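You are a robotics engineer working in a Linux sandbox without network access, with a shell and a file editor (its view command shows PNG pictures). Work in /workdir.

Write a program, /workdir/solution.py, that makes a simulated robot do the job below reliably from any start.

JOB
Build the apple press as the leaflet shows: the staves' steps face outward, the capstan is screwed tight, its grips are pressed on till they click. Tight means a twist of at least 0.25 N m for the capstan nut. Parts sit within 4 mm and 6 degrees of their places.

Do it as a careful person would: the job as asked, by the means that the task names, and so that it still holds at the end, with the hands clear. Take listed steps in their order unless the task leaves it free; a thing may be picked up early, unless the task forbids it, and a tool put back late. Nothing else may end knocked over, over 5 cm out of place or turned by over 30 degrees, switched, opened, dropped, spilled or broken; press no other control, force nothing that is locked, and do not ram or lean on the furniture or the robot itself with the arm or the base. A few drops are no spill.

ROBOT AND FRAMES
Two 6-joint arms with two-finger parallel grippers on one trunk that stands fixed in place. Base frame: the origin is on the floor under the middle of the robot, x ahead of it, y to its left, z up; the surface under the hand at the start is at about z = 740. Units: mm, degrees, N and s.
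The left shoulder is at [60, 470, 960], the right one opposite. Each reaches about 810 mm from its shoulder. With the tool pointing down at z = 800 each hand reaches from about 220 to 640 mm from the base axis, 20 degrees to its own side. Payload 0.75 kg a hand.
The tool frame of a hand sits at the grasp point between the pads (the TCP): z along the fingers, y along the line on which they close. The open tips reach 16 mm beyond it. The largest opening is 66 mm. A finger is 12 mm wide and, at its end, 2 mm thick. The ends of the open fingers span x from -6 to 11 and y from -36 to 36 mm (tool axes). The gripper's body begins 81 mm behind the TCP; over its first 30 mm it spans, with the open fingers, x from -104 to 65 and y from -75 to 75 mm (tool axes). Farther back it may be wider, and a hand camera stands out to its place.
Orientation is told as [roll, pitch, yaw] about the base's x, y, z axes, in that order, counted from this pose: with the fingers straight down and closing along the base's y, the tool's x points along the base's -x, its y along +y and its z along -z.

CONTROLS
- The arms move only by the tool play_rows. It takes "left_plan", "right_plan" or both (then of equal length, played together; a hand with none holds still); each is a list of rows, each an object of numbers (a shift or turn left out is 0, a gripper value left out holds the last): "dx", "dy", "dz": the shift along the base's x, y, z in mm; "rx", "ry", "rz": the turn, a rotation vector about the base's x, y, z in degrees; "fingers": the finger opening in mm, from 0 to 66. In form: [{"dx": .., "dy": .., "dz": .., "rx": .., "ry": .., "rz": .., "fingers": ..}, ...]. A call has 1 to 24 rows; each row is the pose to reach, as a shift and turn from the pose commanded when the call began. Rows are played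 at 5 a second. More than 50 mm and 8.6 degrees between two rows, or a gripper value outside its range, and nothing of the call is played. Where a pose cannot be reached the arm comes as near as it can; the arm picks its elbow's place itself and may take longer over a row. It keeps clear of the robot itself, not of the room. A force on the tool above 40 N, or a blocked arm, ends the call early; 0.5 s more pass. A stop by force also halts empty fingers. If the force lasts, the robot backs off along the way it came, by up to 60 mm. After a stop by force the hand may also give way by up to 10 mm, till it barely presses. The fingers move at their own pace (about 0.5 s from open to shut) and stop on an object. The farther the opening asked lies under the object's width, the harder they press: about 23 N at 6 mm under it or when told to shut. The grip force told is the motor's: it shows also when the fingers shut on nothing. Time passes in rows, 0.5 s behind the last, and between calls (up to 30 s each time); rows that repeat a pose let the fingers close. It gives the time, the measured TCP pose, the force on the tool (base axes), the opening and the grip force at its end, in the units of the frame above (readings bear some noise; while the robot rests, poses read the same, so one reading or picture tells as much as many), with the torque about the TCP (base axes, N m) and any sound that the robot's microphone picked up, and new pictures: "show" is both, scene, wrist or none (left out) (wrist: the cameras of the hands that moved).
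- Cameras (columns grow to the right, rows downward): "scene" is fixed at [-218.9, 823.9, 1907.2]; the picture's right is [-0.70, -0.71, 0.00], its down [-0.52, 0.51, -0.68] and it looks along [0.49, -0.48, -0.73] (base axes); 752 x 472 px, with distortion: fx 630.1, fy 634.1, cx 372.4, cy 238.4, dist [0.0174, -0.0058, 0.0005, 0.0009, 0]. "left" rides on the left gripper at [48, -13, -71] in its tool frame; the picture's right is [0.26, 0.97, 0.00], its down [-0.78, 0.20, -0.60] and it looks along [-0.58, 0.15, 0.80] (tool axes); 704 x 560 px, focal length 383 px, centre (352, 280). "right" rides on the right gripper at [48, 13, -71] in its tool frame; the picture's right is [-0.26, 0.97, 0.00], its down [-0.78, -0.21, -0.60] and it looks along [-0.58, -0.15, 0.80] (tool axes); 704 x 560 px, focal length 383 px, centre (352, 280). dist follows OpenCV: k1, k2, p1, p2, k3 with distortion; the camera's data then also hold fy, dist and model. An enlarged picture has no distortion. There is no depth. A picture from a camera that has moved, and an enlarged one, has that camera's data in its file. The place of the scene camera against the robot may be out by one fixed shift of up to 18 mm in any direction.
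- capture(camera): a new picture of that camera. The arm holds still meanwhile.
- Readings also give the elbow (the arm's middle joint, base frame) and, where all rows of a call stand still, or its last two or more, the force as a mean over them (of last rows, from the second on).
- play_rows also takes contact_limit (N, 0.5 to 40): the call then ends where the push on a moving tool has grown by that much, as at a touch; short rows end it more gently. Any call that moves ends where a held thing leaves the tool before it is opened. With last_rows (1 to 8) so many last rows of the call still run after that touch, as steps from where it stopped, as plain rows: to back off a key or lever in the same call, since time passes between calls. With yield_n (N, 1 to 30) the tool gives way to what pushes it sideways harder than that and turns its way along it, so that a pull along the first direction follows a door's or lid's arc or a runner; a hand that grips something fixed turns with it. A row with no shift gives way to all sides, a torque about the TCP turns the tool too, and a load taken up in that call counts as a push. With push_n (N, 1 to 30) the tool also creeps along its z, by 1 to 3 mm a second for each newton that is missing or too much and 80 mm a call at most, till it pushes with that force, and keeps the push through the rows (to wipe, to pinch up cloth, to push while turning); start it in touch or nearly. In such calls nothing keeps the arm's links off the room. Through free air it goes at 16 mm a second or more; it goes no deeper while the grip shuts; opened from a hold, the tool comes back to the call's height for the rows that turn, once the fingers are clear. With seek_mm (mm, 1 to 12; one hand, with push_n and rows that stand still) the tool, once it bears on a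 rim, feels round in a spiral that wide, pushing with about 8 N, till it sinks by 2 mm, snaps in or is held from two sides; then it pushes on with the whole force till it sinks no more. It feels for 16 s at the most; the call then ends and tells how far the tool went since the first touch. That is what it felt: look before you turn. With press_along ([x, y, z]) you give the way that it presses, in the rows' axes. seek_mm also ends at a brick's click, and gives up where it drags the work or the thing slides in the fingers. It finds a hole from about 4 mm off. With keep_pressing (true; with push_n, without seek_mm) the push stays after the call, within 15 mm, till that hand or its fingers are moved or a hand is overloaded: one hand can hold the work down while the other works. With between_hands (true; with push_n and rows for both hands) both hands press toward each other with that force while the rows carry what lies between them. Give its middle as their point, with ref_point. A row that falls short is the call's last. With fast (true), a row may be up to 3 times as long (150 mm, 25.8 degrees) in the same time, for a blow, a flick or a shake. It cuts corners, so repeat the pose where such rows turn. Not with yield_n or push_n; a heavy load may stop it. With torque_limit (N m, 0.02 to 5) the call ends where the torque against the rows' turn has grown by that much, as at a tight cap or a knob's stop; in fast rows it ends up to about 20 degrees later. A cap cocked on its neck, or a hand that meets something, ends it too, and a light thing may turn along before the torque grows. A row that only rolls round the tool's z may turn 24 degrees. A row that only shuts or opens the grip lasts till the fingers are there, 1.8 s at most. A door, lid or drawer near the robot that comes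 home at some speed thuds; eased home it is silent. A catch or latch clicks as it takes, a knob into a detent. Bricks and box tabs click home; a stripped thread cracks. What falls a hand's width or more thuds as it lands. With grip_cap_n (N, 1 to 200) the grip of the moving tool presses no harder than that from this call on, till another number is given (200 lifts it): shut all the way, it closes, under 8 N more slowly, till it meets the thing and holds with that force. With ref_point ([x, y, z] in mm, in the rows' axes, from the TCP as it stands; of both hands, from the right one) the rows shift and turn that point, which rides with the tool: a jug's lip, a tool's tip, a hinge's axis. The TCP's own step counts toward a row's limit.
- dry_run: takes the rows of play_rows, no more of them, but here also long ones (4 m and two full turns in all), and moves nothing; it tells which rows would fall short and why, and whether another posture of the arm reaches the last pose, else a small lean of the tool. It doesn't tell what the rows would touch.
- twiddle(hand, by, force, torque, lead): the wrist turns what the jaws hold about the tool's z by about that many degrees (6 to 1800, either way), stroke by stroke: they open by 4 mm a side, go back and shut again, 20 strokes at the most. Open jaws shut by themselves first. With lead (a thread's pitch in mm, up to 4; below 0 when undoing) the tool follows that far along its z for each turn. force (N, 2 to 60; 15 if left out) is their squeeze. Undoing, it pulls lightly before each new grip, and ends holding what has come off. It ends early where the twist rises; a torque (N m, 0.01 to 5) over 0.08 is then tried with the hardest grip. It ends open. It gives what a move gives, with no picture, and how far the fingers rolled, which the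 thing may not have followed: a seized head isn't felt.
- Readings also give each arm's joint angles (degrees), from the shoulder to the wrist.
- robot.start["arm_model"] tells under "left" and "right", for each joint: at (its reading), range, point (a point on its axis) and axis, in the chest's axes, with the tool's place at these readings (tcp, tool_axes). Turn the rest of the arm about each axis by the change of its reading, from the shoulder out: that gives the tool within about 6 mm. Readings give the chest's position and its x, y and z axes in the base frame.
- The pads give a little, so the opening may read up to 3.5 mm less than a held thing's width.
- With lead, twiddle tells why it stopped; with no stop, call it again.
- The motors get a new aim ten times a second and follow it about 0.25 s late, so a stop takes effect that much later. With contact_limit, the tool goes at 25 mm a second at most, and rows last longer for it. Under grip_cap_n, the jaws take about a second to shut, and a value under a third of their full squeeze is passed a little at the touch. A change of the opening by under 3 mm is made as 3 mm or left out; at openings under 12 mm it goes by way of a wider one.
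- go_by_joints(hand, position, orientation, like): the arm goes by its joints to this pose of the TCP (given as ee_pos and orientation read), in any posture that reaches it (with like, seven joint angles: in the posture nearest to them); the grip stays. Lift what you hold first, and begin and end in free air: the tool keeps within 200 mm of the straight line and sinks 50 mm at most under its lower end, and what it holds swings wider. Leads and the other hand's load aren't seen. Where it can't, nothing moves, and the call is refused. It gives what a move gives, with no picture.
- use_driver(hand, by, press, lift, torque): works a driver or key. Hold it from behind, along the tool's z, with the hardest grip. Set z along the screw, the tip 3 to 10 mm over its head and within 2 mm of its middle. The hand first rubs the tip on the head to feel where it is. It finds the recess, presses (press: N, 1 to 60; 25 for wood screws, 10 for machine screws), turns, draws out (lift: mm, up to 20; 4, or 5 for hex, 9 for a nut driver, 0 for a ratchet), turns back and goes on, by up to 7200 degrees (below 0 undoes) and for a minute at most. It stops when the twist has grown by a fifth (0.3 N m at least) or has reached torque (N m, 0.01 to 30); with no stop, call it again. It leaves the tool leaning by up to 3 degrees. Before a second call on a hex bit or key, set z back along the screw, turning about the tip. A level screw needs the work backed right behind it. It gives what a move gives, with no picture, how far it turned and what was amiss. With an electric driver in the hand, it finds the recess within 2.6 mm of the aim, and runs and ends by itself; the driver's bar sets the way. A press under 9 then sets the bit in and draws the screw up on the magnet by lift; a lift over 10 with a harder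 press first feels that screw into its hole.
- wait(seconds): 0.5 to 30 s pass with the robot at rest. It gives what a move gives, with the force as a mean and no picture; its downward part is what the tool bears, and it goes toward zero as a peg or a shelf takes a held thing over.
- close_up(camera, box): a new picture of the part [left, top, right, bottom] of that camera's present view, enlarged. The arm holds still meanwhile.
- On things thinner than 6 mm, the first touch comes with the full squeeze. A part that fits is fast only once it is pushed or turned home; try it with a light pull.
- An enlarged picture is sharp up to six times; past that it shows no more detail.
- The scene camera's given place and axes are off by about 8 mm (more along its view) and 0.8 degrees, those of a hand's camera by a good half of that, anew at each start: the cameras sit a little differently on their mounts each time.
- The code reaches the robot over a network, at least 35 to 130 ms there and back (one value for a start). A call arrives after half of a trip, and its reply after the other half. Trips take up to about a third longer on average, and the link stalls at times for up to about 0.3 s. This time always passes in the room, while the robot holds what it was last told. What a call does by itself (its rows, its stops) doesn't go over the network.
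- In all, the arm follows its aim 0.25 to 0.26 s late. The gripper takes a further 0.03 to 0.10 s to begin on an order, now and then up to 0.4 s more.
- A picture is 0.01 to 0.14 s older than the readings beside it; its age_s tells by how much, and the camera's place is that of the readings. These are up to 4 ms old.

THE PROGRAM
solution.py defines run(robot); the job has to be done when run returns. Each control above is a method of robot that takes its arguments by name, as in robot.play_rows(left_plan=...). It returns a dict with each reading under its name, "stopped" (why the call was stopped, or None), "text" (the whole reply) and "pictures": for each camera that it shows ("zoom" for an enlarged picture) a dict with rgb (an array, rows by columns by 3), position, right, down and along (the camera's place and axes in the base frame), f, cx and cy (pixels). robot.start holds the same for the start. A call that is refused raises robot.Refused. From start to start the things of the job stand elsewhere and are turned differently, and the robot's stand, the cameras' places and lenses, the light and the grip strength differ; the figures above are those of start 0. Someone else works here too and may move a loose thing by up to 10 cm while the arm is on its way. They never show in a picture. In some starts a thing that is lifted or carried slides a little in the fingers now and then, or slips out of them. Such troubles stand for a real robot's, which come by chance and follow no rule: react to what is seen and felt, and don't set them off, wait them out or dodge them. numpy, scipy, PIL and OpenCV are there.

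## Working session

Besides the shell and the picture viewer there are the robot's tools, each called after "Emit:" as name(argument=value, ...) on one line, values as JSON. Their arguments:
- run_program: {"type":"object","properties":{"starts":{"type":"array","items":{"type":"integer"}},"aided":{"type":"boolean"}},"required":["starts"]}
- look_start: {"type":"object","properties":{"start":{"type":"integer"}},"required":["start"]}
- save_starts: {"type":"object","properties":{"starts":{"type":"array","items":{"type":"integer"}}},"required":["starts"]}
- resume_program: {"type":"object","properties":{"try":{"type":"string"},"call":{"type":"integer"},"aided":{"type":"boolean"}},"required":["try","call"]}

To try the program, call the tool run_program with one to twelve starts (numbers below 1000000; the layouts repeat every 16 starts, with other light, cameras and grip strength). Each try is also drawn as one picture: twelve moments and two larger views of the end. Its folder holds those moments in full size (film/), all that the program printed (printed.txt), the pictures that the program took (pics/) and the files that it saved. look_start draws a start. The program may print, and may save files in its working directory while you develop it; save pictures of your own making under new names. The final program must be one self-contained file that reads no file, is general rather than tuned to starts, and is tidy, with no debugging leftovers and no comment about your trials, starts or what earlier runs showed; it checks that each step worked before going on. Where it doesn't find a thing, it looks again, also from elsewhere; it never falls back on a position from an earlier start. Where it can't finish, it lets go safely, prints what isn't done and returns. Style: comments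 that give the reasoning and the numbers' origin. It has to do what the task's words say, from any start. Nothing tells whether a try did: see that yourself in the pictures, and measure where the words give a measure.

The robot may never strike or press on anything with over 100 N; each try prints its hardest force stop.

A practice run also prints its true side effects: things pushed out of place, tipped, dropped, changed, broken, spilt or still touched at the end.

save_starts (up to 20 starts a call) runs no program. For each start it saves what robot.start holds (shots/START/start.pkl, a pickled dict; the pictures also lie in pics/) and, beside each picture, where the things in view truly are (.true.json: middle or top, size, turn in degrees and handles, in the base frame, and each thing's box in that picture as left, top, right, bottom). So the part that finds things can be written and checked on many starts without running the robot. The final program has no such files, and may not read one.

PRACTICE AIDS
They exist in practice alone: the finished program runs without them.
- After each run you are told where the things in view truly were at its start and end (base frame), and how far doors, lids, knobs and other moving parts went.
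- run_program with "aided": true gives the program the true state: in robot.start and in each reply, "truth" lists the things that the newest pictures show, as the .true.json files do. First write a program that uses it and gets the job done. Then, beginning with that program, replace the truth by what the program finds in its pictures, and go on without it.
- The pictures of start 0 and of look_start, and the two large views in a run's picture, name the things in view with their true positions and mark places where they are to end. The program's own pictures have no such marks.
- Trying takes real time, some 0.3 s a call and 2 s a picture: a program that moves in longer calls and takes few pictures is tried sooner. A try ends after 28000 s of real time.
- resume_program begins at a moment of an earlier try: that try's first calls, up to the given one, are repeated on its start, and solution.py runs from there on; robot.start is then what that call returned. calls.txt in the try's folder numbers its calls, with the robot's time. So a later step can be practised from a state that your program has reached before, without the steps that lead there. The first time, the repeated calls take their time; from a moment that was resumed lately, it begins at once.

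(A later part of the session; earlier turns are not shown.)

```bash
cd /workdir && cat src/55_arm.py src/60_space.py
```

```text
# ---------------------------------------------------------------- moving a soft arm

OPEN = 66.0


class Stopped(Trouble):
    """The robot ended a move by itself."""


class Friction:
    """How far a joint's aim must lie beyond the place where it is to stop.

    A joint sags with its load, and sticks within a band that widens with the load. The
    figures come from slow moves up and down; each settled move refines them.
    """

    def __init__(self):
        # Per joint, in degrees: sag per N m, band, band per N m, and a rest that follows what is carried.
        self.values = np.array([[0, 0.12, 0, 0], [-0.185, 0.73, 0.062, 0], [-0.14, 0.25, 0.08, 0],
                                [0, 0.12, 0, 0], [-0.5, 0.2, 0, 0], [0, 0.15, 0, 0]]) * DEG
        doubt = np.array([[0, 0.04, 0, 0.02], [0.02, 0.15, 0.015, 0.08], [0.04, 0.1, 0.02, 0.08],
                          [0, 0.05, 0, 0.05], [0.3, 0.06, 0, 0.05], [0, 0.05, 0, 0.05]]) * DEG
        self.covariance = doubt[:, :, None] ** 2 * np.eye(4)

    @staticmethod
    def terms(load, way):
        return np.stack([load, way, way * abs(load), np.ones_like(load)], -1)

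    def lead(self, load, way):
        return dot(self.terms(load, way), self.values)

    def learn(self, load, way, lead, noise):
        for joint in np.nonzero(way)[0]:
            terms, covariance = self.terms(load, way)[joint], self.covariance[joint]
            covariance[3, 3] += (0.015 * DEG) ** 2
            variance = terms @ covariance @ terms + noise[joint] ** 2
            surprise = lead[joint] - terms @ self.values[joint]
            if surprise ** 2 < 12 * variance:
                gain = covariance @ terms / variance
                self.values[joint] += gain * surprise
                covariance -= np.outer(gain, gain) * variance


class Arm:
    """One arm, commanded in true joint angles."""

    # Readings kept well inside the joints' ranges, away from a straight elbow or wrist,
    # and from postures in which the hand comes near its own arm.
    LOWEST = np.array([-110, -40, 33, -165, 14, -168]) * DEG
    HIGHEST = np.array([110, 67, 145, 165, 114, 168]) * DEG

    def __init__(self, robot, hand, calibration):
        self.robot, self.hand, self.calibration = robot, hand, calibration
        self.geometry, self.friction = calibration.geometry[hand], Friction()
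        self.reply = {key: value for key, value in robot.start.items() if key.startswith(hand)}
        self.aim = None  # the pose last commanded, from which rows count
        self.held = None  # a part, with its pose in the tool's frame
        self.sounds = ""

    @property
    def offsets(self):
        return self.calibration.offsets(self.hand)

    @property
    def readings(self):
        return self.geometry.joints(read_tool(self.reply, self.hand))

    @property
    def joints(self):
        return self.readings + self.offsets

    @property
    def tool(self):
        return self.geometry.tool(self.joints)

    @property
    def gap(self):
        return self.reply[self.hand + "_finger_gap"]

    def allows(self, joints):
        return ((joints - self.offsets > self.LOWEST) & (joints - self.offsets < self.HIGHEST)).all(-1)

    def strain(self, joints):
        """A cost that grows toward the limits; a nearly straight elbow is the least exact."""
        room = np.minimum(joints - self.offsets - self.LOWEST, self.HIGHEST - joints + self.offsets)
        return dot(np.exp(-np.maximum(room, 0) / (np.array([6, 4, 12, 10, 8, 8]) * DEG)), [1, 1, 2, 1, 1.5, 1])

    def load(self, joints):
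        """Gravity's torque on each joint in N m, from rough masses in kg."""
        shoulder, elbow, wrist, palm, tool = self.geometry.links(joints)
        at = [link[..., :3, 3] for link in (shoulder, elbow, wrist, tool)]
        masses = [(1, 0.8, 0.3 * at[0] + 0.7 * at[1]), (2, 0.75, 0.38 * at[1] + 0.62 * at[2]),
                  (4, 0.75, 0.57 * at[2] + 0.43 * at[3]), (4, self.held.kind.mass if self.held else 0, at[3])]
        result = np.zeros(np.shape(joints))
        for joint, link in ((1, shoulder), (2, elbow), (4, palm)):
            for last, mass, centre in masses:
                if last >= joint:
                    result[..., joint] += 9.81e-3 * mass * dot(np.cross(UP, centre - link[..., :3, 3]), link[..., :3, 1])
        return result

    def note(self, reply):
        self.reply.update({key: value for key, value in reply.items() if key.startswith(self.hand)})
        self.sounds += " ".join(map(str, np.atleast_1d(reply.get("sound") or [])))

    def anchor(self):
        """Command the present pose outright, since rows count from a pose that no reading tells."""
        self.aim = self.geometry.tool(self.readings + self.friction.lead(self.load(self.joints), np.zeros(6)))
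        angles = Rotation.from_matrix((self.aim @ TOOL_DOWN)[:3, :3]).as_euler("xyz", degrees=True)
        self.note(self.robot.go_by_joints(hand=self.hand, position=self.aim[:3, 3].tolist(), orientation=angles.tolist()))

    def play(self, path, ways, fingers=None):
        """Play true joint angles as rows, each led by what friction asks for the way that its joints go."""
        if self.aim is None:
            self.anchor()
        aims = []
        for aim in self.geometry.tool(path - self.offsets + self.friction.lead(self.load(path), ways)):
            last = aims[-1] if aims else self.aim
            step = step_of(inverse(last) @ aim)
            pieces = int(max(norm(step[:3]) / 48, norm(step[3:]) / (8.3 * DEG))) + 1
            aims += [last @ nudge(step * k / pieces) for k in range(1, pieces + 1)]
        for first in range(0, len(aims), 24):
            rows = []
            for aim in aims[first:first + 24]:
                change = np.r_[aim[:3, 3] - self.aim[:3, 3], step_of(aim @ inverse(self.aim))[3:] / DEG]
                rows.append(dict(zip(("dx", "dy", "dz", "rx", "ry", "rz"), change.tolist())))
                if fingers is not None:
                    rows[-1]["fingers"] = float(fingers)
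            reply = self.robot.play_rows(**{self.hand + "_plan": rows})
            self.note(reply)
            self.aim = aim
            if reply["stopped"]:
                self.aim = None
                raise Stopped(f"the {self.hand} arm was stopped: {reply['stopped']}")

    def follow(self, path, fingers=None, free=True, hold=2):
        """Go along joint angles, one row each, and rest with the aim in the middle of the sticking band.

        An aim left at the band's edge would let the arm creep on. Only a free move teaches
        the friction model.
        """
        start = self.joints
        steps = np.diff(np.r_[[start], path], axis=0)
        ways = np.clip(steps / (0.02 * DEG), -1, 1)
        path = np.r_[[start], path, np.repeat(path[-1:], hold + 1, 0)]
        ways = np.r_[0.8 * ways[:1], ways, np.repeat(ways[-1:], hold, 0), np.zeros((1, 6))]
        lead = self.friction.lead(self.load(path[-1]), ways[-2])
        self.play(path, ways, fingers)
        if free:
            went = (self.joints - path[max(len(path) - hold - 6, 0)]) * ways[-2]
            # Each call's aim comes out some 0.35 mm and 0.15 degrees off.
            noise = np.sqrt(np.linalg.inv(self.geometry.jacobian(path[-1])) ** 2 @ np.repeat([0.35, 0.15 * DEG], 3) ** 2)
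            way = np.where((went > 0.03 * DEG) & (abs(ways[-2]) == 1), ways[-2], 0)
            self.friction.learn(self.load(path[-1]), way, lead + path[-1] - self.joints, noise + 0.03 * DEG)

    def travel(self, corners, fingers=None, speed=30.0):
        """Go through joint-space corners, easing in and out of each leg; speed is in mm a row."""
        path, last = [], self.joints
        for corner in corners:
            rows = int(1.5 * self.distance(last, corner) / speed) + 2
            path += [last + (corner - last) * (1 - np.cos(np.pi * k / rows)) / 2 for k in range(1, rows + 1)]
            last = corner
        self.follow(np.array(path), fingers)

    @staticmethod
    def distance(first, second):
        """About how far the hand's parts travel between two postures."""
        return norm((second - first) * [600, 600, 400, 260, 260, 200])

    def line(self, start, end, speed):
        """Joint angles along a straight line between tool poses."""
        step = step_of(inverse(start) @ end)
        rows = int((norm(step[:3]) + 100 * norm(step[3:])) / speed) + 1
        return self.geometry.joints(start @ nudge(step * np.arange(1, rows + 1)[:, None] / rows))

    def slide(self, tool, speed=8.0, fingers=None, free=True):
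        path = self.line(self.tool, tool, speed)
        slack = np.array([5, 2, 5, 6, 6, 4]) * DEG
        if (path - self.offsets < self.LOWEST - slack).any() or (path - self.offsets > self.HIGHEST + slack).any():
            raise Trouble(f"the {self.hand} arm can't reach that far")
        self.follow(path, fingers, free)

    def settle(self, tool, point=np.zeros(3), within=0.6, tries=4):
        """Correct till a point that rides with the tool is over its place; height may be off by more."""
        for _ in range(tries):
            error = (place(self.tool, point[None]) - place(tool, point[None]))[0]
            if norm(error * [1, 1, 0.4]) < within and norm(step_of(inverse(tool) @ self.tool)[3:]) < 0.6 * DEG:
                break
            self.follow(self.geometry.joints(tool)[None])

    def set_fingers(self, opening, rows=3):
        self.play(np.repeat(self.joints[None], rows, 0), np.zeros((rows, 6)), opening)


# ---------------------------------------------------------------- free space

class Relief:
    """The height of everything on the table, on a 1 mm grid, and the same grown sideways by several reaches."""

    CORNER, SIZE = np.array([150, -800]), np.array([850, 1600])
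    REACHES = np.array([0, 1, 2, 3, 4, 6, 8, 11, 15, 20, 25])
    FAR = 25.0

    def __init__(self, table, things):
        self.table = table
        top = np.zeros(self.SIZE[::-1], np.int16)  # in quarter millimetres
        faces = [place(frame, shape.faces[shape.normals @ frame[2, :3] > 0.01]) for shape, frame in things]
        for face in sorted(np.concatenate(faces), key=lambda face: face[:, 2].max()):
            corners = np.round((face[:, :2] - self.CORNER) * 16).astype(np.int32)
            cv2.fillConvexPoly(top, corners, max(int(4 * (face[:, 2].max() - table)), 0), shift=4)
        layers = []
        for reach in range(self.REACHES[-1] + 1):
            if reach in self.REACHES:
                layers.append(top)
            top = cv2.dilate(top, cv2.getStructuringElement(cv2.MORPH_RECT if reach % 2 else cv2.MORPH_CROSS, (3, 3)))
        self.layers = cv2.merge(layers).reshape(-1, len(layers))

    def cells(self, points):
        index = np.clip(points[..., :2] - self.CORNER + 0.5, 0, self.SIZE - 1).astype(np.int32)
        return index[..., 1] * self.SIZE[0] + index[..., 0]

    def height(self, points, layer=0):
        return self.table + self.layers[self.cells(points), layer] / 4

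    def clearance(self, points):
        """Each point's distance from the nearest thing, up to FAR; below zero inside one."""
        cells, level = self.cells(points), points[..., 2] - self.table
        near = level - self.layers[cells, -1] / 4 < self.FAR
        above = (level[near, None] - self.layers[cells[near]] / 4).astype(np.float32)
        beside = np.hypot(np.maximum(above[:, 1:], 0), (self.REACHES[:-1] + 0.5).astype(np.float32)).min(1)
        result = np.full(level.shape, self.FAR)
        result[near] = np.minimum(np.minimum(above[:, 0], beside), self.FAR)
        return result

    def shows(self, eyes, points):
        """Whether the line from each point to its eye runs free."""
        heading = unit(eyes - points)[..., None, :]
        along = points[..., None, :] + heading * np.r_[8:60:5, 60:200:9][:, None]
        return (along[..., 2] > self.height(along)).all(-1)


class Body:
    """Points on an arm and what it carries, to try against a relief."""

    def __init__(self, arm):
        self.arm = arm
        self.fingers = np.concatenate([finger.surface(5.0)[0] + [0, side * 1e-3, 0] for finger, side in zip(FINGERS, (1, -1))])
        self.palm = palm_shape(arm.hand).surface(11.0)[0]
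        self.forearm = box(-28, 28, -32, 32, -200, 25).surface(22.0)[0]

    def room(self, relief, joints, gap):
        """At each posture, the fingers' clearance and that of the rest. The farther from the fingertips, the more room is kept."""
        _, _, wrist, _, tool = self.arm.geometry.links(joints)
        fingers = self.fingers + np.sign(self.fingers[:, 1:2]) * [0, 0.5, 0] * np.asarray(gap)[..., None, None]
        near, far = ((relief.clearance(place(tool, points)) - 0.03 * np.maximum(-points[..., 2], 0)).min(-1)
                     for points in (fingers, self.palm))
        return near, np.minimum(far, relief.clearance(place(wrist, self.forearm)).min(-1) - 8)

    def clearance(self, relief, joints, gap, cargo=None):
        """The least clearance at each posture, with points that the hand carries."""
        least = np.minimum(*self.room(relief, joints, gap))
        if cargo is None:
            return least
        return np.minimum(least, relief.clearance(place(self.arm.geometry.tool(joints), cargo)).min(-1))

    def route(self, relief, goal, gap, cargo=None, margin=16.0):
        """Corners of a free way in joint space, from a road map whose legs are tried only when used."""
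        arm, start = self.arm, self.arm.joints
        ends = np.array([start, goal])
        tight = self.clearance(relief, ends, gap, cargo) - 1.5

        def free(first, second):
            path = first + (second - first) * np.linspace(0, 1, int(arm.distance(first, second) / 12) + 3)[:, None]
            # Near an end that is itself in a tight place, the margin starts from what there is.
            needed = np.minimum((tight + 0.2 * arm.distance(path[:, None], ends)).min(1), margin)
            return (self.clearance(relief, path, gap, cargo) >= needed).all()

        if free(start, goal):
            return [goal]
        raised = [arm.geometry.joints(shift(z=rise) @ arm.geometry.tool(ends)) for rise in (30, 60, 100, 150, 220)]
        between = start + (goal - start) * RANDOM.uniform(-0.1, 1.1, (300, 1)).clip(0, 1)
        between += (RANDOM.normal([0, -12, 3, 0, -4, 0], [8, 12, 14, 12, 14, 14], (300, 6))
                    * RANDOM.uniform(0.3, 1.5, (300, 1)) * DEG)
        nodes = np.concatenate(raised + [between])
        nodes = nodes[arm.allows(nodes)]
        nodes = np.r_[ends, nodes[self.clearance(relief, nodes, gap, cargo) > margin]]
        cost, tried = arm.distance(nodes[:, None], nodes) + 60, set()
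        cost[0, 1] = np.inf
        for _ in range(500):
            before = dijkstra(cost, indices=0, return_predecessors=True)[1]
            chain = [1]
            while chain[0] > 0:
                chain.insert(0, before[chain[0]])
            if chain[0] < 0:
                break
            for leg in zip(chain, chain[1:]):
                if leg not in tried and not free(*nodes[list(leg)]):
                    cost[leg] = np.inf
                    break
                tried.add(leg)
            else:
                return list(nodes[chain[1:]])
        raise Trouble(f"the {arm.hand} arm finds no free way")


def finger_occluders(tool, gap):
    """The fingers, a little nearer to the camera and to each other than they are, so that their edges are hidden too."""
    return [(finger, tool @ shift(0.6, side * (gap / 2 - 0.7), 0.7)) for finger, side in zip(FINGERS, (1, -1))] + [
        (finger, tool @ shift(0.6, side * (gap / 2 + 0.7), 0.7)) for finger, side in zip(FINGERS, (1, -1))]


def vantage_points(arm, targets, distances, elevations, count=4000):
    """Random reachable postures whose camera has one of the targets in the part of its picture above the fingers."""
    targets = np.atleast_2d(targets)
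    targets = targets[RANDOM.integers(len(targets), size=count)]
    bearing, roll = RANDOM.uniform(-np.pi, np.pi, (2, count))
    looking = (pose(position=targets) @ turn(2, bearing) @ turn(1, (90 + RANDOM.uniform(*elevations, count)) * DEG)
               @ turn(2, roll) @ shift(z=-RANDOM.uniform(*distances, count)))
    cameras = looking @ turn(1, RANDOM.normal(0, 4, count) * DEG) @ turn(0, -RANDOM.uniform(12, 22, count) * DEG)
    joints = arm.geometry.joints(cameras @ inverse(arm.calibration.mount(arm.hand)))
    return joints[arm.allows(joints)]


def in_view(arm, joints, points, relief=None):
    """Per posture and point, whether the camera would show it past the open fingers."""
    mount, tools = arm.calibration.mount(arm.hand), arm.geometry.tool(joints)
    in_tool = place(inverse(tools), points)
    local = place(inverse(mount), in_tool)
    # The picture spans 0.92 and 0.73 of the distance to either side; a margin is left for the arm's errors.
    seen = (abs(local[..., 0]) < 0.85 * local[..., 2]) & (abs(local[..., 1]) < 0.67 * local[..., 2])
    for finger, frame in finger_occluders(np.eye(4), OPEN - 6)[:2]:
        seen[seen] = ~finger.hides(mount[:3, 3] - frame[:3, 3], in_tool[seen] - frame[:3, 3])
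    if relief:
        posture, point = np.nonzero(seen)
        seen[seen] = relief.shows((tools @ mount)[posture, :3, 3], points[point])
    return seen
```

```bash
cd /workdir && cat src/70_cell.py src/80_handling.py
```

```text
# ---------------------------------------------------------------- the work cell

TABLE = 740.0  # as told; the calibration says where it truly is
# The part of the table in the arms' reach, from the press, which is bolted to its middle.
NEAR_CORNER, FAR_CORNER = np.array([-235, -660]), np.array([300, 520])
WALL = -830.0  # to the right of the press
LEAFLET_HEIGHT = 290.0
# What there is to find, the largest first, since each find is masked out of the next search.
PARTS = {BOARD: 1, STRAINER: 1, HOOP: 1, NUT: 1, SPACER: 2, COLLAR: 1, GRIP: 2, STAVE: 8}


class Part:
    def __init__(self, kind, frame):
        self.kind, self.frame = kind, frame

    @property
    def middle(self):
        return place(self.frame, self.kind.shape.middle[None])[0]


class Cell:
    """The two arms, and what is known of the things around them."""

    def __init__(self, robot):
        self.robot = robot
        self.calibration = Calibration({hand: Geometry(robot.start, hand) for hand in HANDS}, [500, 50, TABLE + BOWL_FLOOR])
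        self.arms = {hand: Arm(robot, hand, self.calibration) for hand in HANDS}
        self.bodies = {hand: Body(arm) for hand, arm in self.arms.items()}
        self.shots = []  # of the table as it is now
        self.away = set()
        self.rack = None
        self.loose, self.built = [], []  # built parts have their poses in the base's frame
        # Till the table has been looked at, all of it counts as taller than the press, and its far side as tall as the leaflet.
        self.blocks = roofs([200, 680], 1000, -800, 800, [TABLE + 200, TABLE + LEAFLET_HEIGHT])
        self.remap()

    @property
    def base(self):
        return self.calibration.base()

    @property
    def table(self):
        return self.base[2, 3] - BOWL_FLOOR

    def things(self, without=()):
        """Shape and pose of the press as it stands, the rack and the loose parts."""
        return ([(BASE, self.base)] + [(RACK, self.rack)] * (self.rack is not None)
                + [(part.kind.shape, self.base @ part.frame) for part in self.built if part not in without]
                + [(part.kind.shape, part.frame) for part in self.loose if part not in without])

    def relief_of(self, things):
        wall = roofs(0, 1200, -1200, self.base[1, 3] + WALL, 1700)
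        return Relief(self.table, things + [(self.blocks + wall, np.eye(4))])

    def remap(self):
        self.relief = self.relief_of(self.things())

    # ---- moving and looking

    def go(self, arm, joints, fingers=None):
        """Bring an arm to a posture by a free way, with the other one out on its own side."""
        for other in self.arms.values():
            if other is not arm:
                self.withdraw(other)
        self.away.discard(arm.hand)
        cargo = place(arm.held.frame, arm.held.kind.points) if arm.held else None
        route = self.bodies[arm.hand].route(self.relief, joints, max(arm.gap, fingers or 0), cargo)
        arm.travel(route, fingers, speed=25 if arm.held else 35)

    def withdraw(self, arm):
        if arm.hand not in self.away:
            home = np.array([0, -18, 98, 0, 85, 0]) * DEG
            arm.travel(self.bodies[arm.hand].route(self.relief, home, OPEN), OPEN, speed=40)
            self.away.add(arm.hand)

    def shoot(self, arm):
        data = self.robot.capture(camera=arm.hand)["pictures"][arm.hand]
        self.shots.append((arm.hand, data, arm.gap))
        return self.picture(*self.shots[-1])

    def picture(self, hand, data, gap):
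        camera = self.calibration.camera(hand, self.calibration.read_joints(hand, data))
        return Picture(data, camera, finger_occluders(camera @ inverse(self.calibration.mount(hand)), gap))

    def free_postures(self, arm, joints, count):
        joints = joints[arm.strain(joints) < 1.0][:count]
        return joints[self.bodies[arm.hand].clearance(self.relief, joints, OPEN) > 15]

    def nearest(self, arm, joints):
        joints = self.free_postures(arm, joints[np.argsort(arm.distance(joints, arm.joints))], 200)
        if not len(joints):
            raise Trouble(f"the {arm.hand} camera can't get a view")
        return joints[0]

    # ---- calibration

    def red_disc(self, picture):
        """The place where the picture looks most like the red base, and the share of the base that shows there."""
        grid = level_grid([265, -600], [800, 600], TABLE + BOWL_FLOOR + 15, 4)
        pixels = picture.project(grid)
        red, blue, _ = cv2.split(sample(picture.colour, pixels))
        evidence = sample(picture.clear, pixels) * (1.5 * ((red > 0.6) & (abs(blue) < 0.45 * red)) - 0.5)
        patch = cv2.getStructuringElement(cv2.MORPH_ELLIPSE, (51, 51)).astype(np.float32)
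        share = cv2.filter2D(evidence, -1, patch / patch.sum(), borderType=cv2.BORDER_CONSTANT)
        best = np.unravel_index(share.argmax(), share.shape)
        return grid[best], share[best]

    def find_base(self):
        """Roughly where the base is, from the first pictures or else from looks along the table."""
        pictures = [self.picture(hand, self.robot.start["pictures"][hand], OPEN) for hand in HANDS]
        spot, share = max(map(self.red_disc, pictures), key=lambda found: found[1])
        for y in (100, -100, 300, -300, 450, -450):
            if share > 0.25:
                self.calibration.expect(spot)
                return
            arm = self.arms["left" if y > 0 else "right"]
            self.go(arm, self.nearest(arm, vantage_points(arm, [480, y, TABLE], (380, 480), (50, 90))), OPEN)
            spot, share = self.red_disc(self.shoot(arm))
        raise Trouble("the press base isn't to be seen")

    def calibrate(self, arm):
        """Look at the base, each time from where the calibration is least sure, till it predicts what is seen."""
        calibration, hand, misses = self.calibration, arm.hand, 0
        for _ in range(24):
            good = calibration.count(hand)
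            rim = place(self.base, np.array([[75.0, 0, 20], [-75, 0, 20], [0, 75, 20], [0, -75, 20]]))
            joints = vantage_points(arm, rim.mean(0), (240, 430), (36, 88), 12000)
            joints = self.free_postures(arm, joints[in_view(arm, joints, rim).all(1)], 150)
            if not len(joints):
                raise Trouble(f"the {hand} camera can't get a view of the base")
            doubts = np.sqrt(np.trace(calibration.base_doubt(hand, joints - arm.offsets)[:, :3, :3], axis1=1, axis2=2))
            if good >= 7 and doubts.max() < 1.0:
                return
            self.go(arm, joints[np.argmax(np.log(doubts) - arm.distance(joints, arm.joints) / (4000 if good else 300))], OPEN)
            picture = self.shoot(arm)
            guess, doubt = self.base, calibration.base_doubt(hand, arm.readings)
            if not good:
                spot, share = self.red_disc(picture)
                guess, doubt = pose(guess[:3, :3], np.r_[spot[:2], guess[2, 3]]), spread(8, 8, 16, 3.5, 3.5, 7)
                if not calibration.views and share > 0.25:
                    calibration.expect(spot)
            seen = any(self.sight_base(picture, guess, doubt, tries) for tries in (1500, 6000))
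            misses = 0 if seen else misses + 1
            if misses >= 3 and good < 4:  # an early view must have been wrong
                calibration.forget(hand)
        if calibration.count(hand) < 6:
            raise Trouble(f"the {hand} arm couldn't be calibrated on the base")

    def sight_base(self, picture, guess, doubt, tries=1000):
        """Fit the base in the latest picture and, if half its edges are found, add that to the calibration."""
        hand, data, _ = self.shots[-1]
        fit = fit_shape(BASE, [picture], guess, doubt, True, tries)
        if fit.share < 0.5 or fit.count < 100:
            return False
        fit = refine(BASE, [picture], fit.frame, fit.frame, spread(5, 5, 5, 3, 3, 3), (0.8, 0.6, 0.6), True)
        return self.calibration.add(hand, self.calibration.read_joints(hand, data), inverse(picture.frame) @ fit.frame, fit.covariance)

    # ---- keeping track of the table

    @property
    def area(self):
        return self.base[:2, 3] + NEAR_CORNER, self.base[:2, 3] + FAR_CORNER

    def missing(self):
        """How many parts of each kind are unaccounted for."""
        held = [arm.held for arm in self.arms.values() if arm.held]
        return Counter(PARTS) - Counter(part.kind for part in self.loose + self.built + held)

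    def scan(self, points, pictures=()):
        """Add pictures, from either arm, till they show nearly all of these points of the table from well above."""
        def well_seen(eyes):
            return (norm(eyes - points) < 560) & (unit(eyes - points)[..., 2] > 0.66)

        pictures, bare = list(pictures), self.relief_of(self.things()) if self.rack is not None else Relief(self.table, self.things())
        wanted = bare.height(points, 8) < self.table + 40
        for picture in pictures:
            eye = picture.frame[:3, 3]
            wanted &= ~(picture.sees(points) & well_seen(eye) & bare.shows(eye, points))
        while wanted.any() and len(pictures) < 40:
            choices = []
            for arm in self.arms.values():
                joints = self.free_postures(arm, vantage_points(arm, points[wanted], (300, 480), (50, 90)), 100)
                eyes = (arm.geometry.tool(joints) @ self.calibration.mount(arm.hand))[:, None, :3, 3]
                seen = in_view(arm, joints, points, bare) & well_seen(eyes) & wanted
                cost = arm.distance(joints, arm.joints) / 2000 + 0.3 * (arm.hand in self.away)
                choices += [(count / (1 + price), arm, posture, view)
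                            for count, price, posture, view in zip(seen.sum(1), cost, joints, seen)]
            _, arm, posture, view = max(choices, key=lambda choice: choice[0], default=(0, None, None, np.zeros(1)))
            if view.sum() <= len(points) / 200:
                break
            self.go(arm, posture, OPEN)
            pictures.append(self.shoot(arm))
            wanted &= ~view
        return pictures

    def survey(self):
        """The first look over the whole table, to which the calibration's pictures add much."""
        points = level_grid(*self.area, self.table + 10, 30).reshape(-1, 3)
        pictures = self.scan(points, [self.picture(*shot) for shot in self.shots])
        for _ in range(3):
            self.find_rack(pictures)
            self.observe(pictures)
            if self.rack is not None:
                self.find_blocks(pictures)
                return
            pictures += self.scan(points)
        raise Trouble("the stave rack isn't to be seen")

    def find_rack(self, pictures):
        pictures = [picture.covered(self.things()) for picture in pictures]
        for frame in candidates(FULL_RACK, pictures, *self.area, self.table, 2):
            self.rack = measure(FULL_RACK, pictures, frame, 5, 4)
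            if self.rack is not None:
                self.loose += [Part(STAVE, self.rack @ spot) for spot in RACK_PLACES]
                return

    def find_blocks(self, pictures):
        """Wherever no picture shows bare table and no known thing explains it, something as tall as the leaflet stands."""
        low, high = self.area
        grid = level_grid([self.base[0, 3] + 120, low[1] + 30], high + [150, 110], self.table, 5)
        painted, view = paint_map([picture.covered([]) for picture in pictures], "table", grid)
        bare = cv2.morphologyEx(((painted > 0.5) & (view > 0)).any(0).astype(np.uint8), cv2.MORPH_OPEN, np.ones((3, 3)))
        hidden = (bare == 0) & (Relief(self.table, self.things()).height(grid, 8) <= self.table)
        hidden = cv2.morphologyEx(hidden.astype(np.uint8), cv2.MORPH_OPEN, np.ones((11, 11)))
        hidden = cv2.dilate(hidden, np.ones((3, 3)))
        hidden[-1] = 1
        # Each strip of the table counts as blocked from its first hidden point to the far edge.
        x, y, _ = grid[hidden.argmax(0), np.arange(grid.shape[1])].T
        self.blocks = roofs(x - 2.5, 1000, y - 2.5, y + 2.5, self.table + LEAFLET_HEIGHT)
        self.remap()

    def observe(self, pictures):
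        """Bring the loose parts up to date with pictures; says whether any has gone or turned up."""
        before, unseen = list(self.loose), []
        for part in before:
            views = [paint_share(part.kind, picture.covered(self.things([part])), part.frame) for picture in pictures]
            painted = [painted for painted, visible in views if visible > 0.6]
            if not painted:
                unseen.append(part)
            elif max(painted) < 0.42:
                self.loose.remove(part)
        pictures = [picture.covered(self.things()) for picture in pictures]
        for kind in PARTS:
            # A part that isn't in view where it was may have been moved into view.
            moved = [part for part in unseen if part.kind is kind and part.frame[2, 3] < self.table + 3 + 20 * (kind is GRIP)]
            count = self.missing()[kind] + len(moved)
            for frame in candidates(kind, pictures, *self.area, self.table, count + 2) if count else []:
                frame = measure(kind, pictures, frame, 4, 6) if self.missing()[kind] or moved else None
                if frame is None:
                    continue
                if not self.missing()[kind]:
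                    moved.sort(key=lambda part: -norm(part.frame[:3, 3] - frame[:3, 3]))
                    self.loose.remove(moved.pop())
                self.loose.append(Part(kind, frame))
                pictures = [picture.covered([(kind.shape, frame)]) for picture in pictures]
        if self.loose != before:
            self.remap()
        return self.loose != before


# ---------------------------------------------------------------- taking and setting down

class Grasp:
    """A plan to move a part: who takes it, how, and which of the goal's like poses it is brought to."""

    def __init__(self, cost, arm, part, in_hand, width, goal):
        self.cost, self.arm, self.part, self.in_hand, self.width, self.goal = cost, arm, part, in_hand, width, goal
        self.final = True


def taking_gap(width):
    return np.minimum(width + 16, OPEN)


def leaving_gap(width):
    return np.minimum(width + 8, OPEN)


class Handling(Cell):
    """Moves parts. All last approaches are vertical, so that the height map need only be asked at their lowest pose."""

    def pose_costs(self, arm, tools, gaps, rise, relief):
        """How awkward it is to come down on each tool pose from a height; infinite if it can't be done."""
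        low, high = arm.geometry.joints(tools), arm.geometry.joints(shift(z=rise) @ tools)
        possible = (arm.allows(low) & arm.allows(high) & (arm.distance(low, high) < 150 + 3 * rise)
                    & (abs(tools[..., 2, 1]) < 0.2) & (tools[..., 2, 2] < 0.3))
        costs = np.full(possible.shape, np.inf)
        if possible.any():
            low, high = low[possible], high[possible]
            fingers, rest = np.min([self.bodies[arm.hand].room(relief, low, np.broadcast_to(gap, possible.shape)[possible])
                                    for gap in gaps], 0)
            costs[possible] = np.where((fingers > 0.5) & (rest > 2), 3 * np.exp(-fingers / 2.5) + 4 * np.exp(-rest / 5)
                                       + np.maximum(arm.strain(low), arm.strain(high)) + 0.5 * (1 + tools[possible][:, 2, 2]), np.inf)
        return costs

    def take_costs(self, arm, part):
        """Per like pose of the part and per grasp."""
        grasps, widths = part.kind.grasps
        return self.pose_costs(arm, part.frame @ part.kind.likes[:, None] @ grasps, [taking_gap(widths)], 50, self.relief)

    def leave_costs(self, arm, kind, goals, rise, relief):
        grasps, widths = kind.grasps
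        return self.pose_costs(arm, goals[:, None] @ grasps, [widths, leaving_gap(widths)], rise, relief)

    @staticmethod
    def best_grasp(arm, part, take, goal, leave):
        total = take.min(0) + leave.min(0)
        grasp, kind = total.argmin(), part.kind
        held = kind.likes[take[:, grasp].argmin()] @ kind.grasps[0][grasp]
        goal = goal[leave[:, grasp].argmin()] @ inverse(kind.likes[take[:, grasp].argmin()])
        return Grasp(total[grasp], arm, part, inverse(held), kind.grasps[1][grasp], goal)

    def plan(self, parts, goal, rise):
        """The best way to bring one of these parts to the goal, or else to a spot from which it can be brought there."""
        kind, arms = parts[0].kind, self.arms.values()
        takes = {(arm, part): self.take_costs(arm, part) for arm in arms for part in parts}
        leaves = {arm: self.leave_costs(arm, kind, goal, rise, self.relief) for arm in arms}
        best = min((self.best_grasp(arm, part, take, goal, leaves[arm]) for (arm, part), take in takes.items()),
                   key=lambda plan: plan.cost)
        if best.cost > 4:
            first, part = min(takes, key=lambda key: takes[key].min())
            second = min(leaves, key=lambda arm: leaves[arm].min())
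            for spot in self.free_spots(part, first, second):
                spot = spot @ kind.likes
                there = {arm: self.leave_costs(arm, kind, spot, 50, self.relief) for arm in (first, second)}
                relay = self.best_grasp(first, part, takes[first, part], spot, there[first])
                onward = (there[second].min(0) + leaves[second].min(0)).min()
                # Each further grasp is a further risk. A move that leads nowhere is still better than none.
                relay.cost, relay.final = max(relay.cost, min(onward, 20)) + 2, False
                best = min(best, relay, key=lambda plan: plan.cost)
        if best.cost == np.inf:
            raise Trouble(f"no grasp brings the {kind.name} to its place")
        return best

    def free_spots(self, part, *arms):
        """Poses on clear table, in easy reach of these arms, in which a part can be laid down."""
        kind, (low, high) = part.kind, self.area
        radius = norm(place(kind.rests[0], kind.points)[:, :2]).max()
        spots = level_grid(low + radius + 15, high, self.table, 15).reshape(-1, 3)
        ring = np.linspace(0, radius + 5, 5)[:, None, None] * turn(2, np.arange(16) * np.pi / 8)[:, :3, 0]
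        spots = spots[(self.relief.height(spots[:, None] + ring.reshape(-1, 3), 9) <= self.table).all(1)]
        reach = np.max([abs(norm((spots - arm.geometry.shoulder)[:, :2]) - 420) for arm in arms], 0)
        spots = distinct(spots[np.argsort(reach)], 45, 12)
        turns = 1 if kind.sides == ROUND and kind.rests[0][2, 2] > 0.9 else 4
        return [shift(*spot) @ turn(2, RANDOM.uniform(0, 2 * np.pi)) @ kind.rests[0] for spot in spots for _ in range(turns)]

    def look_at(self, arm, kind, frame, tool):
        """A picture of a part from a pose a little behind and above a tool pose, where the arm errs as it will there."""
        back, up, side = RANDOM.uniform([0, 15, -25], [100, 90, 25], (150, 3)).T
        joints = arm.geometry.joints(shift(z=up) @ tool @ shift(0, side, -back))
        joints = joints[arm.allows(joints)]
        joints = joints[self.bodies[arm.hand].clearance(self.relief, joints, OPEN) > 10]
        if not len(joints):
            joints = self.nearest(arm, vantage_points(arm, frame[:3, 3], (180, 320), (45, 90)))[None]
        upper = place(frame, kind.points[kind.normals @ frame[2, :3] > -0.1])
        seen = in_view(arm, joints, upper[::len(upper) // 60 + 1], self.relief).mean(1)
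        away = norm(arm.geometry.tool(joints)[:, :3, 3] - tool[:3, 3])
        self.go(arm, joints[np.argmax(seen - away / 600 - 0.1 * arm.strain(joints))], OPEN)
        return self.shoot(arm)

    def take(self, plan):
        arm, part = plan.arm, plan.part
        picture = self.look_at(arm, part.kind, part.frame, part.frame @ inverse(plan.in_hand))
        frame = measure(part.kind, [picture.covered(self.things([part]))], part.frame, 3, 3)
        if frame is None:
            raise Trouble(f"the {part.kind.name} isn't where it was")
        print("   seen", step_of(inverse(part.frame) @ frame) / U6)
        part.frame = frame
        self.remap()
        tool = frame @ inverse(plan.in_hand)
        self.go(arm, arm.geometry.joints(shift(z=30) @ tool), taking_gap(plan.width))
        arm.slide(shift(z=8) @ tool)
        arm.settle(shift(z=8) @ tool, PAD, 1.2)
        arm.slide(tool, 3)
        arm.settle(tool, PAD, 1.0, 2)
        print("   at", (inverse(tool) @ arm.tool)[:3, 3], (arm.tool - tool)[:3, 3])
        in_hand = inverse(arm.tool) @ frame
        arm.set_fingers(0, 5)
        print("   gap", arm.gap, plan.width, arm.reply[arm.hand + "_grasp_force"])
        if not -4 < arm.gap - plan.width < 2.5:
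            raise Trouble(f"the fingers closed to {arm.gap:.0f} mm on the {part.kind.name}")
        self.loose.remove(part)
        self.remap()
        arm.held = Part(part.kind, shift(y=(plan.in_hand - in_hand)[1, 3]) @ in_hand)
        arm.slide(shift(z=35) @ arm.tool, 6, free=False)

    def check_hold(self, arm):
        """Measure how the part sits in the fingers; the base behind it adds to the calibration."""
        picture, held = self.shoot(arm), arm.held
        tool = picture.frame @ inverse(self.calibration.mount(arm.hand))
        # The pads fix the part along their line; it may shift between them and swing about that line.
        for slide, swing in ((1.5, 2.5), (5, 12)):
            lever = np.eye(6)
            lever[:3, 3:] = np.cross(np.eye(3), held.frame[:3, 3] - PAD).T
            doubt = respread(lever @ spread(slide, 0.6, slide, 1.5, swing, 1.5) @ lever.T, held.frame)
            fit = fit_shape(held.kind.shape, [picture.covered(self.things())], tool @ held.frame, doubt)
            print("   hold %.2f %d" % (fit.share, fit.count), step_of(inverse(tool) @ fit.frame @ inverse(held.frame)) / U6, np.sqrt(np.diag(fit.covariance)) / U6)
            if fit.share > 0.5:
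                held.frame = inverse(tool) @ fit.frame
                break
        else:
            raise Trouble(f"the {held.kind.name} can't be made out in the fingers")
        around = [(held.kind.shape, fit.frame)] + self.things()[1:]
        before = inverse(self.base) @ arm.tool
        ok = self.sight_base(picture.covered(around), self.base, self.calibration.base_doubt(arm.hand, arm.readings))
        print("   base", ok, (inverse(self.base) @ arm.tool - before)[:3, 3])

    def insert(self, arm, seat, entry, width, rest=1.0):
        """Lower the held part to its seat, given in the base's frame; entry is the height over it at which it first engages."""
        def tool_at(rise, offset=(0, 0)):
            return shift(*offset, rise) @ self.base @ seat @ inverse(arm.held.frame)

        def height():
            return (arm.tool @ arm.held.frame - self.base @ seat)[2, 3]

        self.go(arm, arm.geometry.joints(tool_at(entry + 18)))
        for offset in ((0, 0), (0, 0), (1.8, 0), (-1.8, 0), (0, 1.8), (0, -1.8)):
            self.check_hold(arm)
            arm.slide(tool_at(entry + 4, offset), 4)
            arm.settle(tool_at(entry + 4, offset), arm.held.frame[:3, 3])
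            print("   over", (arm.tool @ arm.held.frame - self.base @ seat)[:3, 3], entry)
            arm.slide(tool_at(max(entry - 9, rest), offset), 2, free=False)
            print("   in", (arm.tool @ arm.held.frame - self.base @ seat)[:3, 3])
            if height() < entry - 4:
                break
            arm.slide(tool_at(entry + 14), 4, free=False)
        else:
            raise Trouble(f"the {arm.held.kind.name} doesn't go in")
        arm.slide(tool_at(rest), 5, free=False)
        print("   down", (arm.tool @ arm.held.frame - self.base @ seat)[:3, 3])
        arm.set_fingers(leaving_gap(width), 4)
        self.built.append(Part(arm.held.kind, seat))
        arm.held = None
        self.remap()
        arm.slide(shift(z=entry + 18) @ arm.tool, 8, free=False)

    def lay_down(self, arm, spot, width):
        """Set the held part on the table."""
        self.go(arm, arm.geometry.joints(shift(z=25) @ spot @ inverse(arm.held.frame)))
        self.check_hold(arm)
        tool = spot @ inverse(arm.held.frame)
        arm.slide(shift(z=5) @ tool, 5)
        arm.slide(shift(z=-1) @ tool, 2, free=False)
        print("   laid", (arm.tool @ arm.held.frame - spot)[:3, 3])
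        arm.set_fingers(taking_gap(width), 4)
        self.loose.append(Part(arm.held.kind, spot))
        arm.held = None
        self.remap()
        arm.slide(shift(z=40) @ arm.tool, 8, free=False)

    def bring(self, kind, seat, entry, rest=1.0):
        for _ in range(4):
            plan = self.plan([part for part in self.loose if part.kind is kind], self.base @ seat, entry + 18)
            print(kind.name, plan.arm.hand, "final" if plan.final else "relay", "%.1f" % plan.cost, 'lean %.0f' % (np.arcsin(plan.in_hand[0, 2]) / DEG))
            like = inverse(self.base) @ plan.goal
            self.take(plan)
            if plan.final:
                self.insert(plan.arm, like, entry, plan.width, rest)
                return plan.arm
            self.lay_down(plan.arm, plan.goal, plan.width)
```

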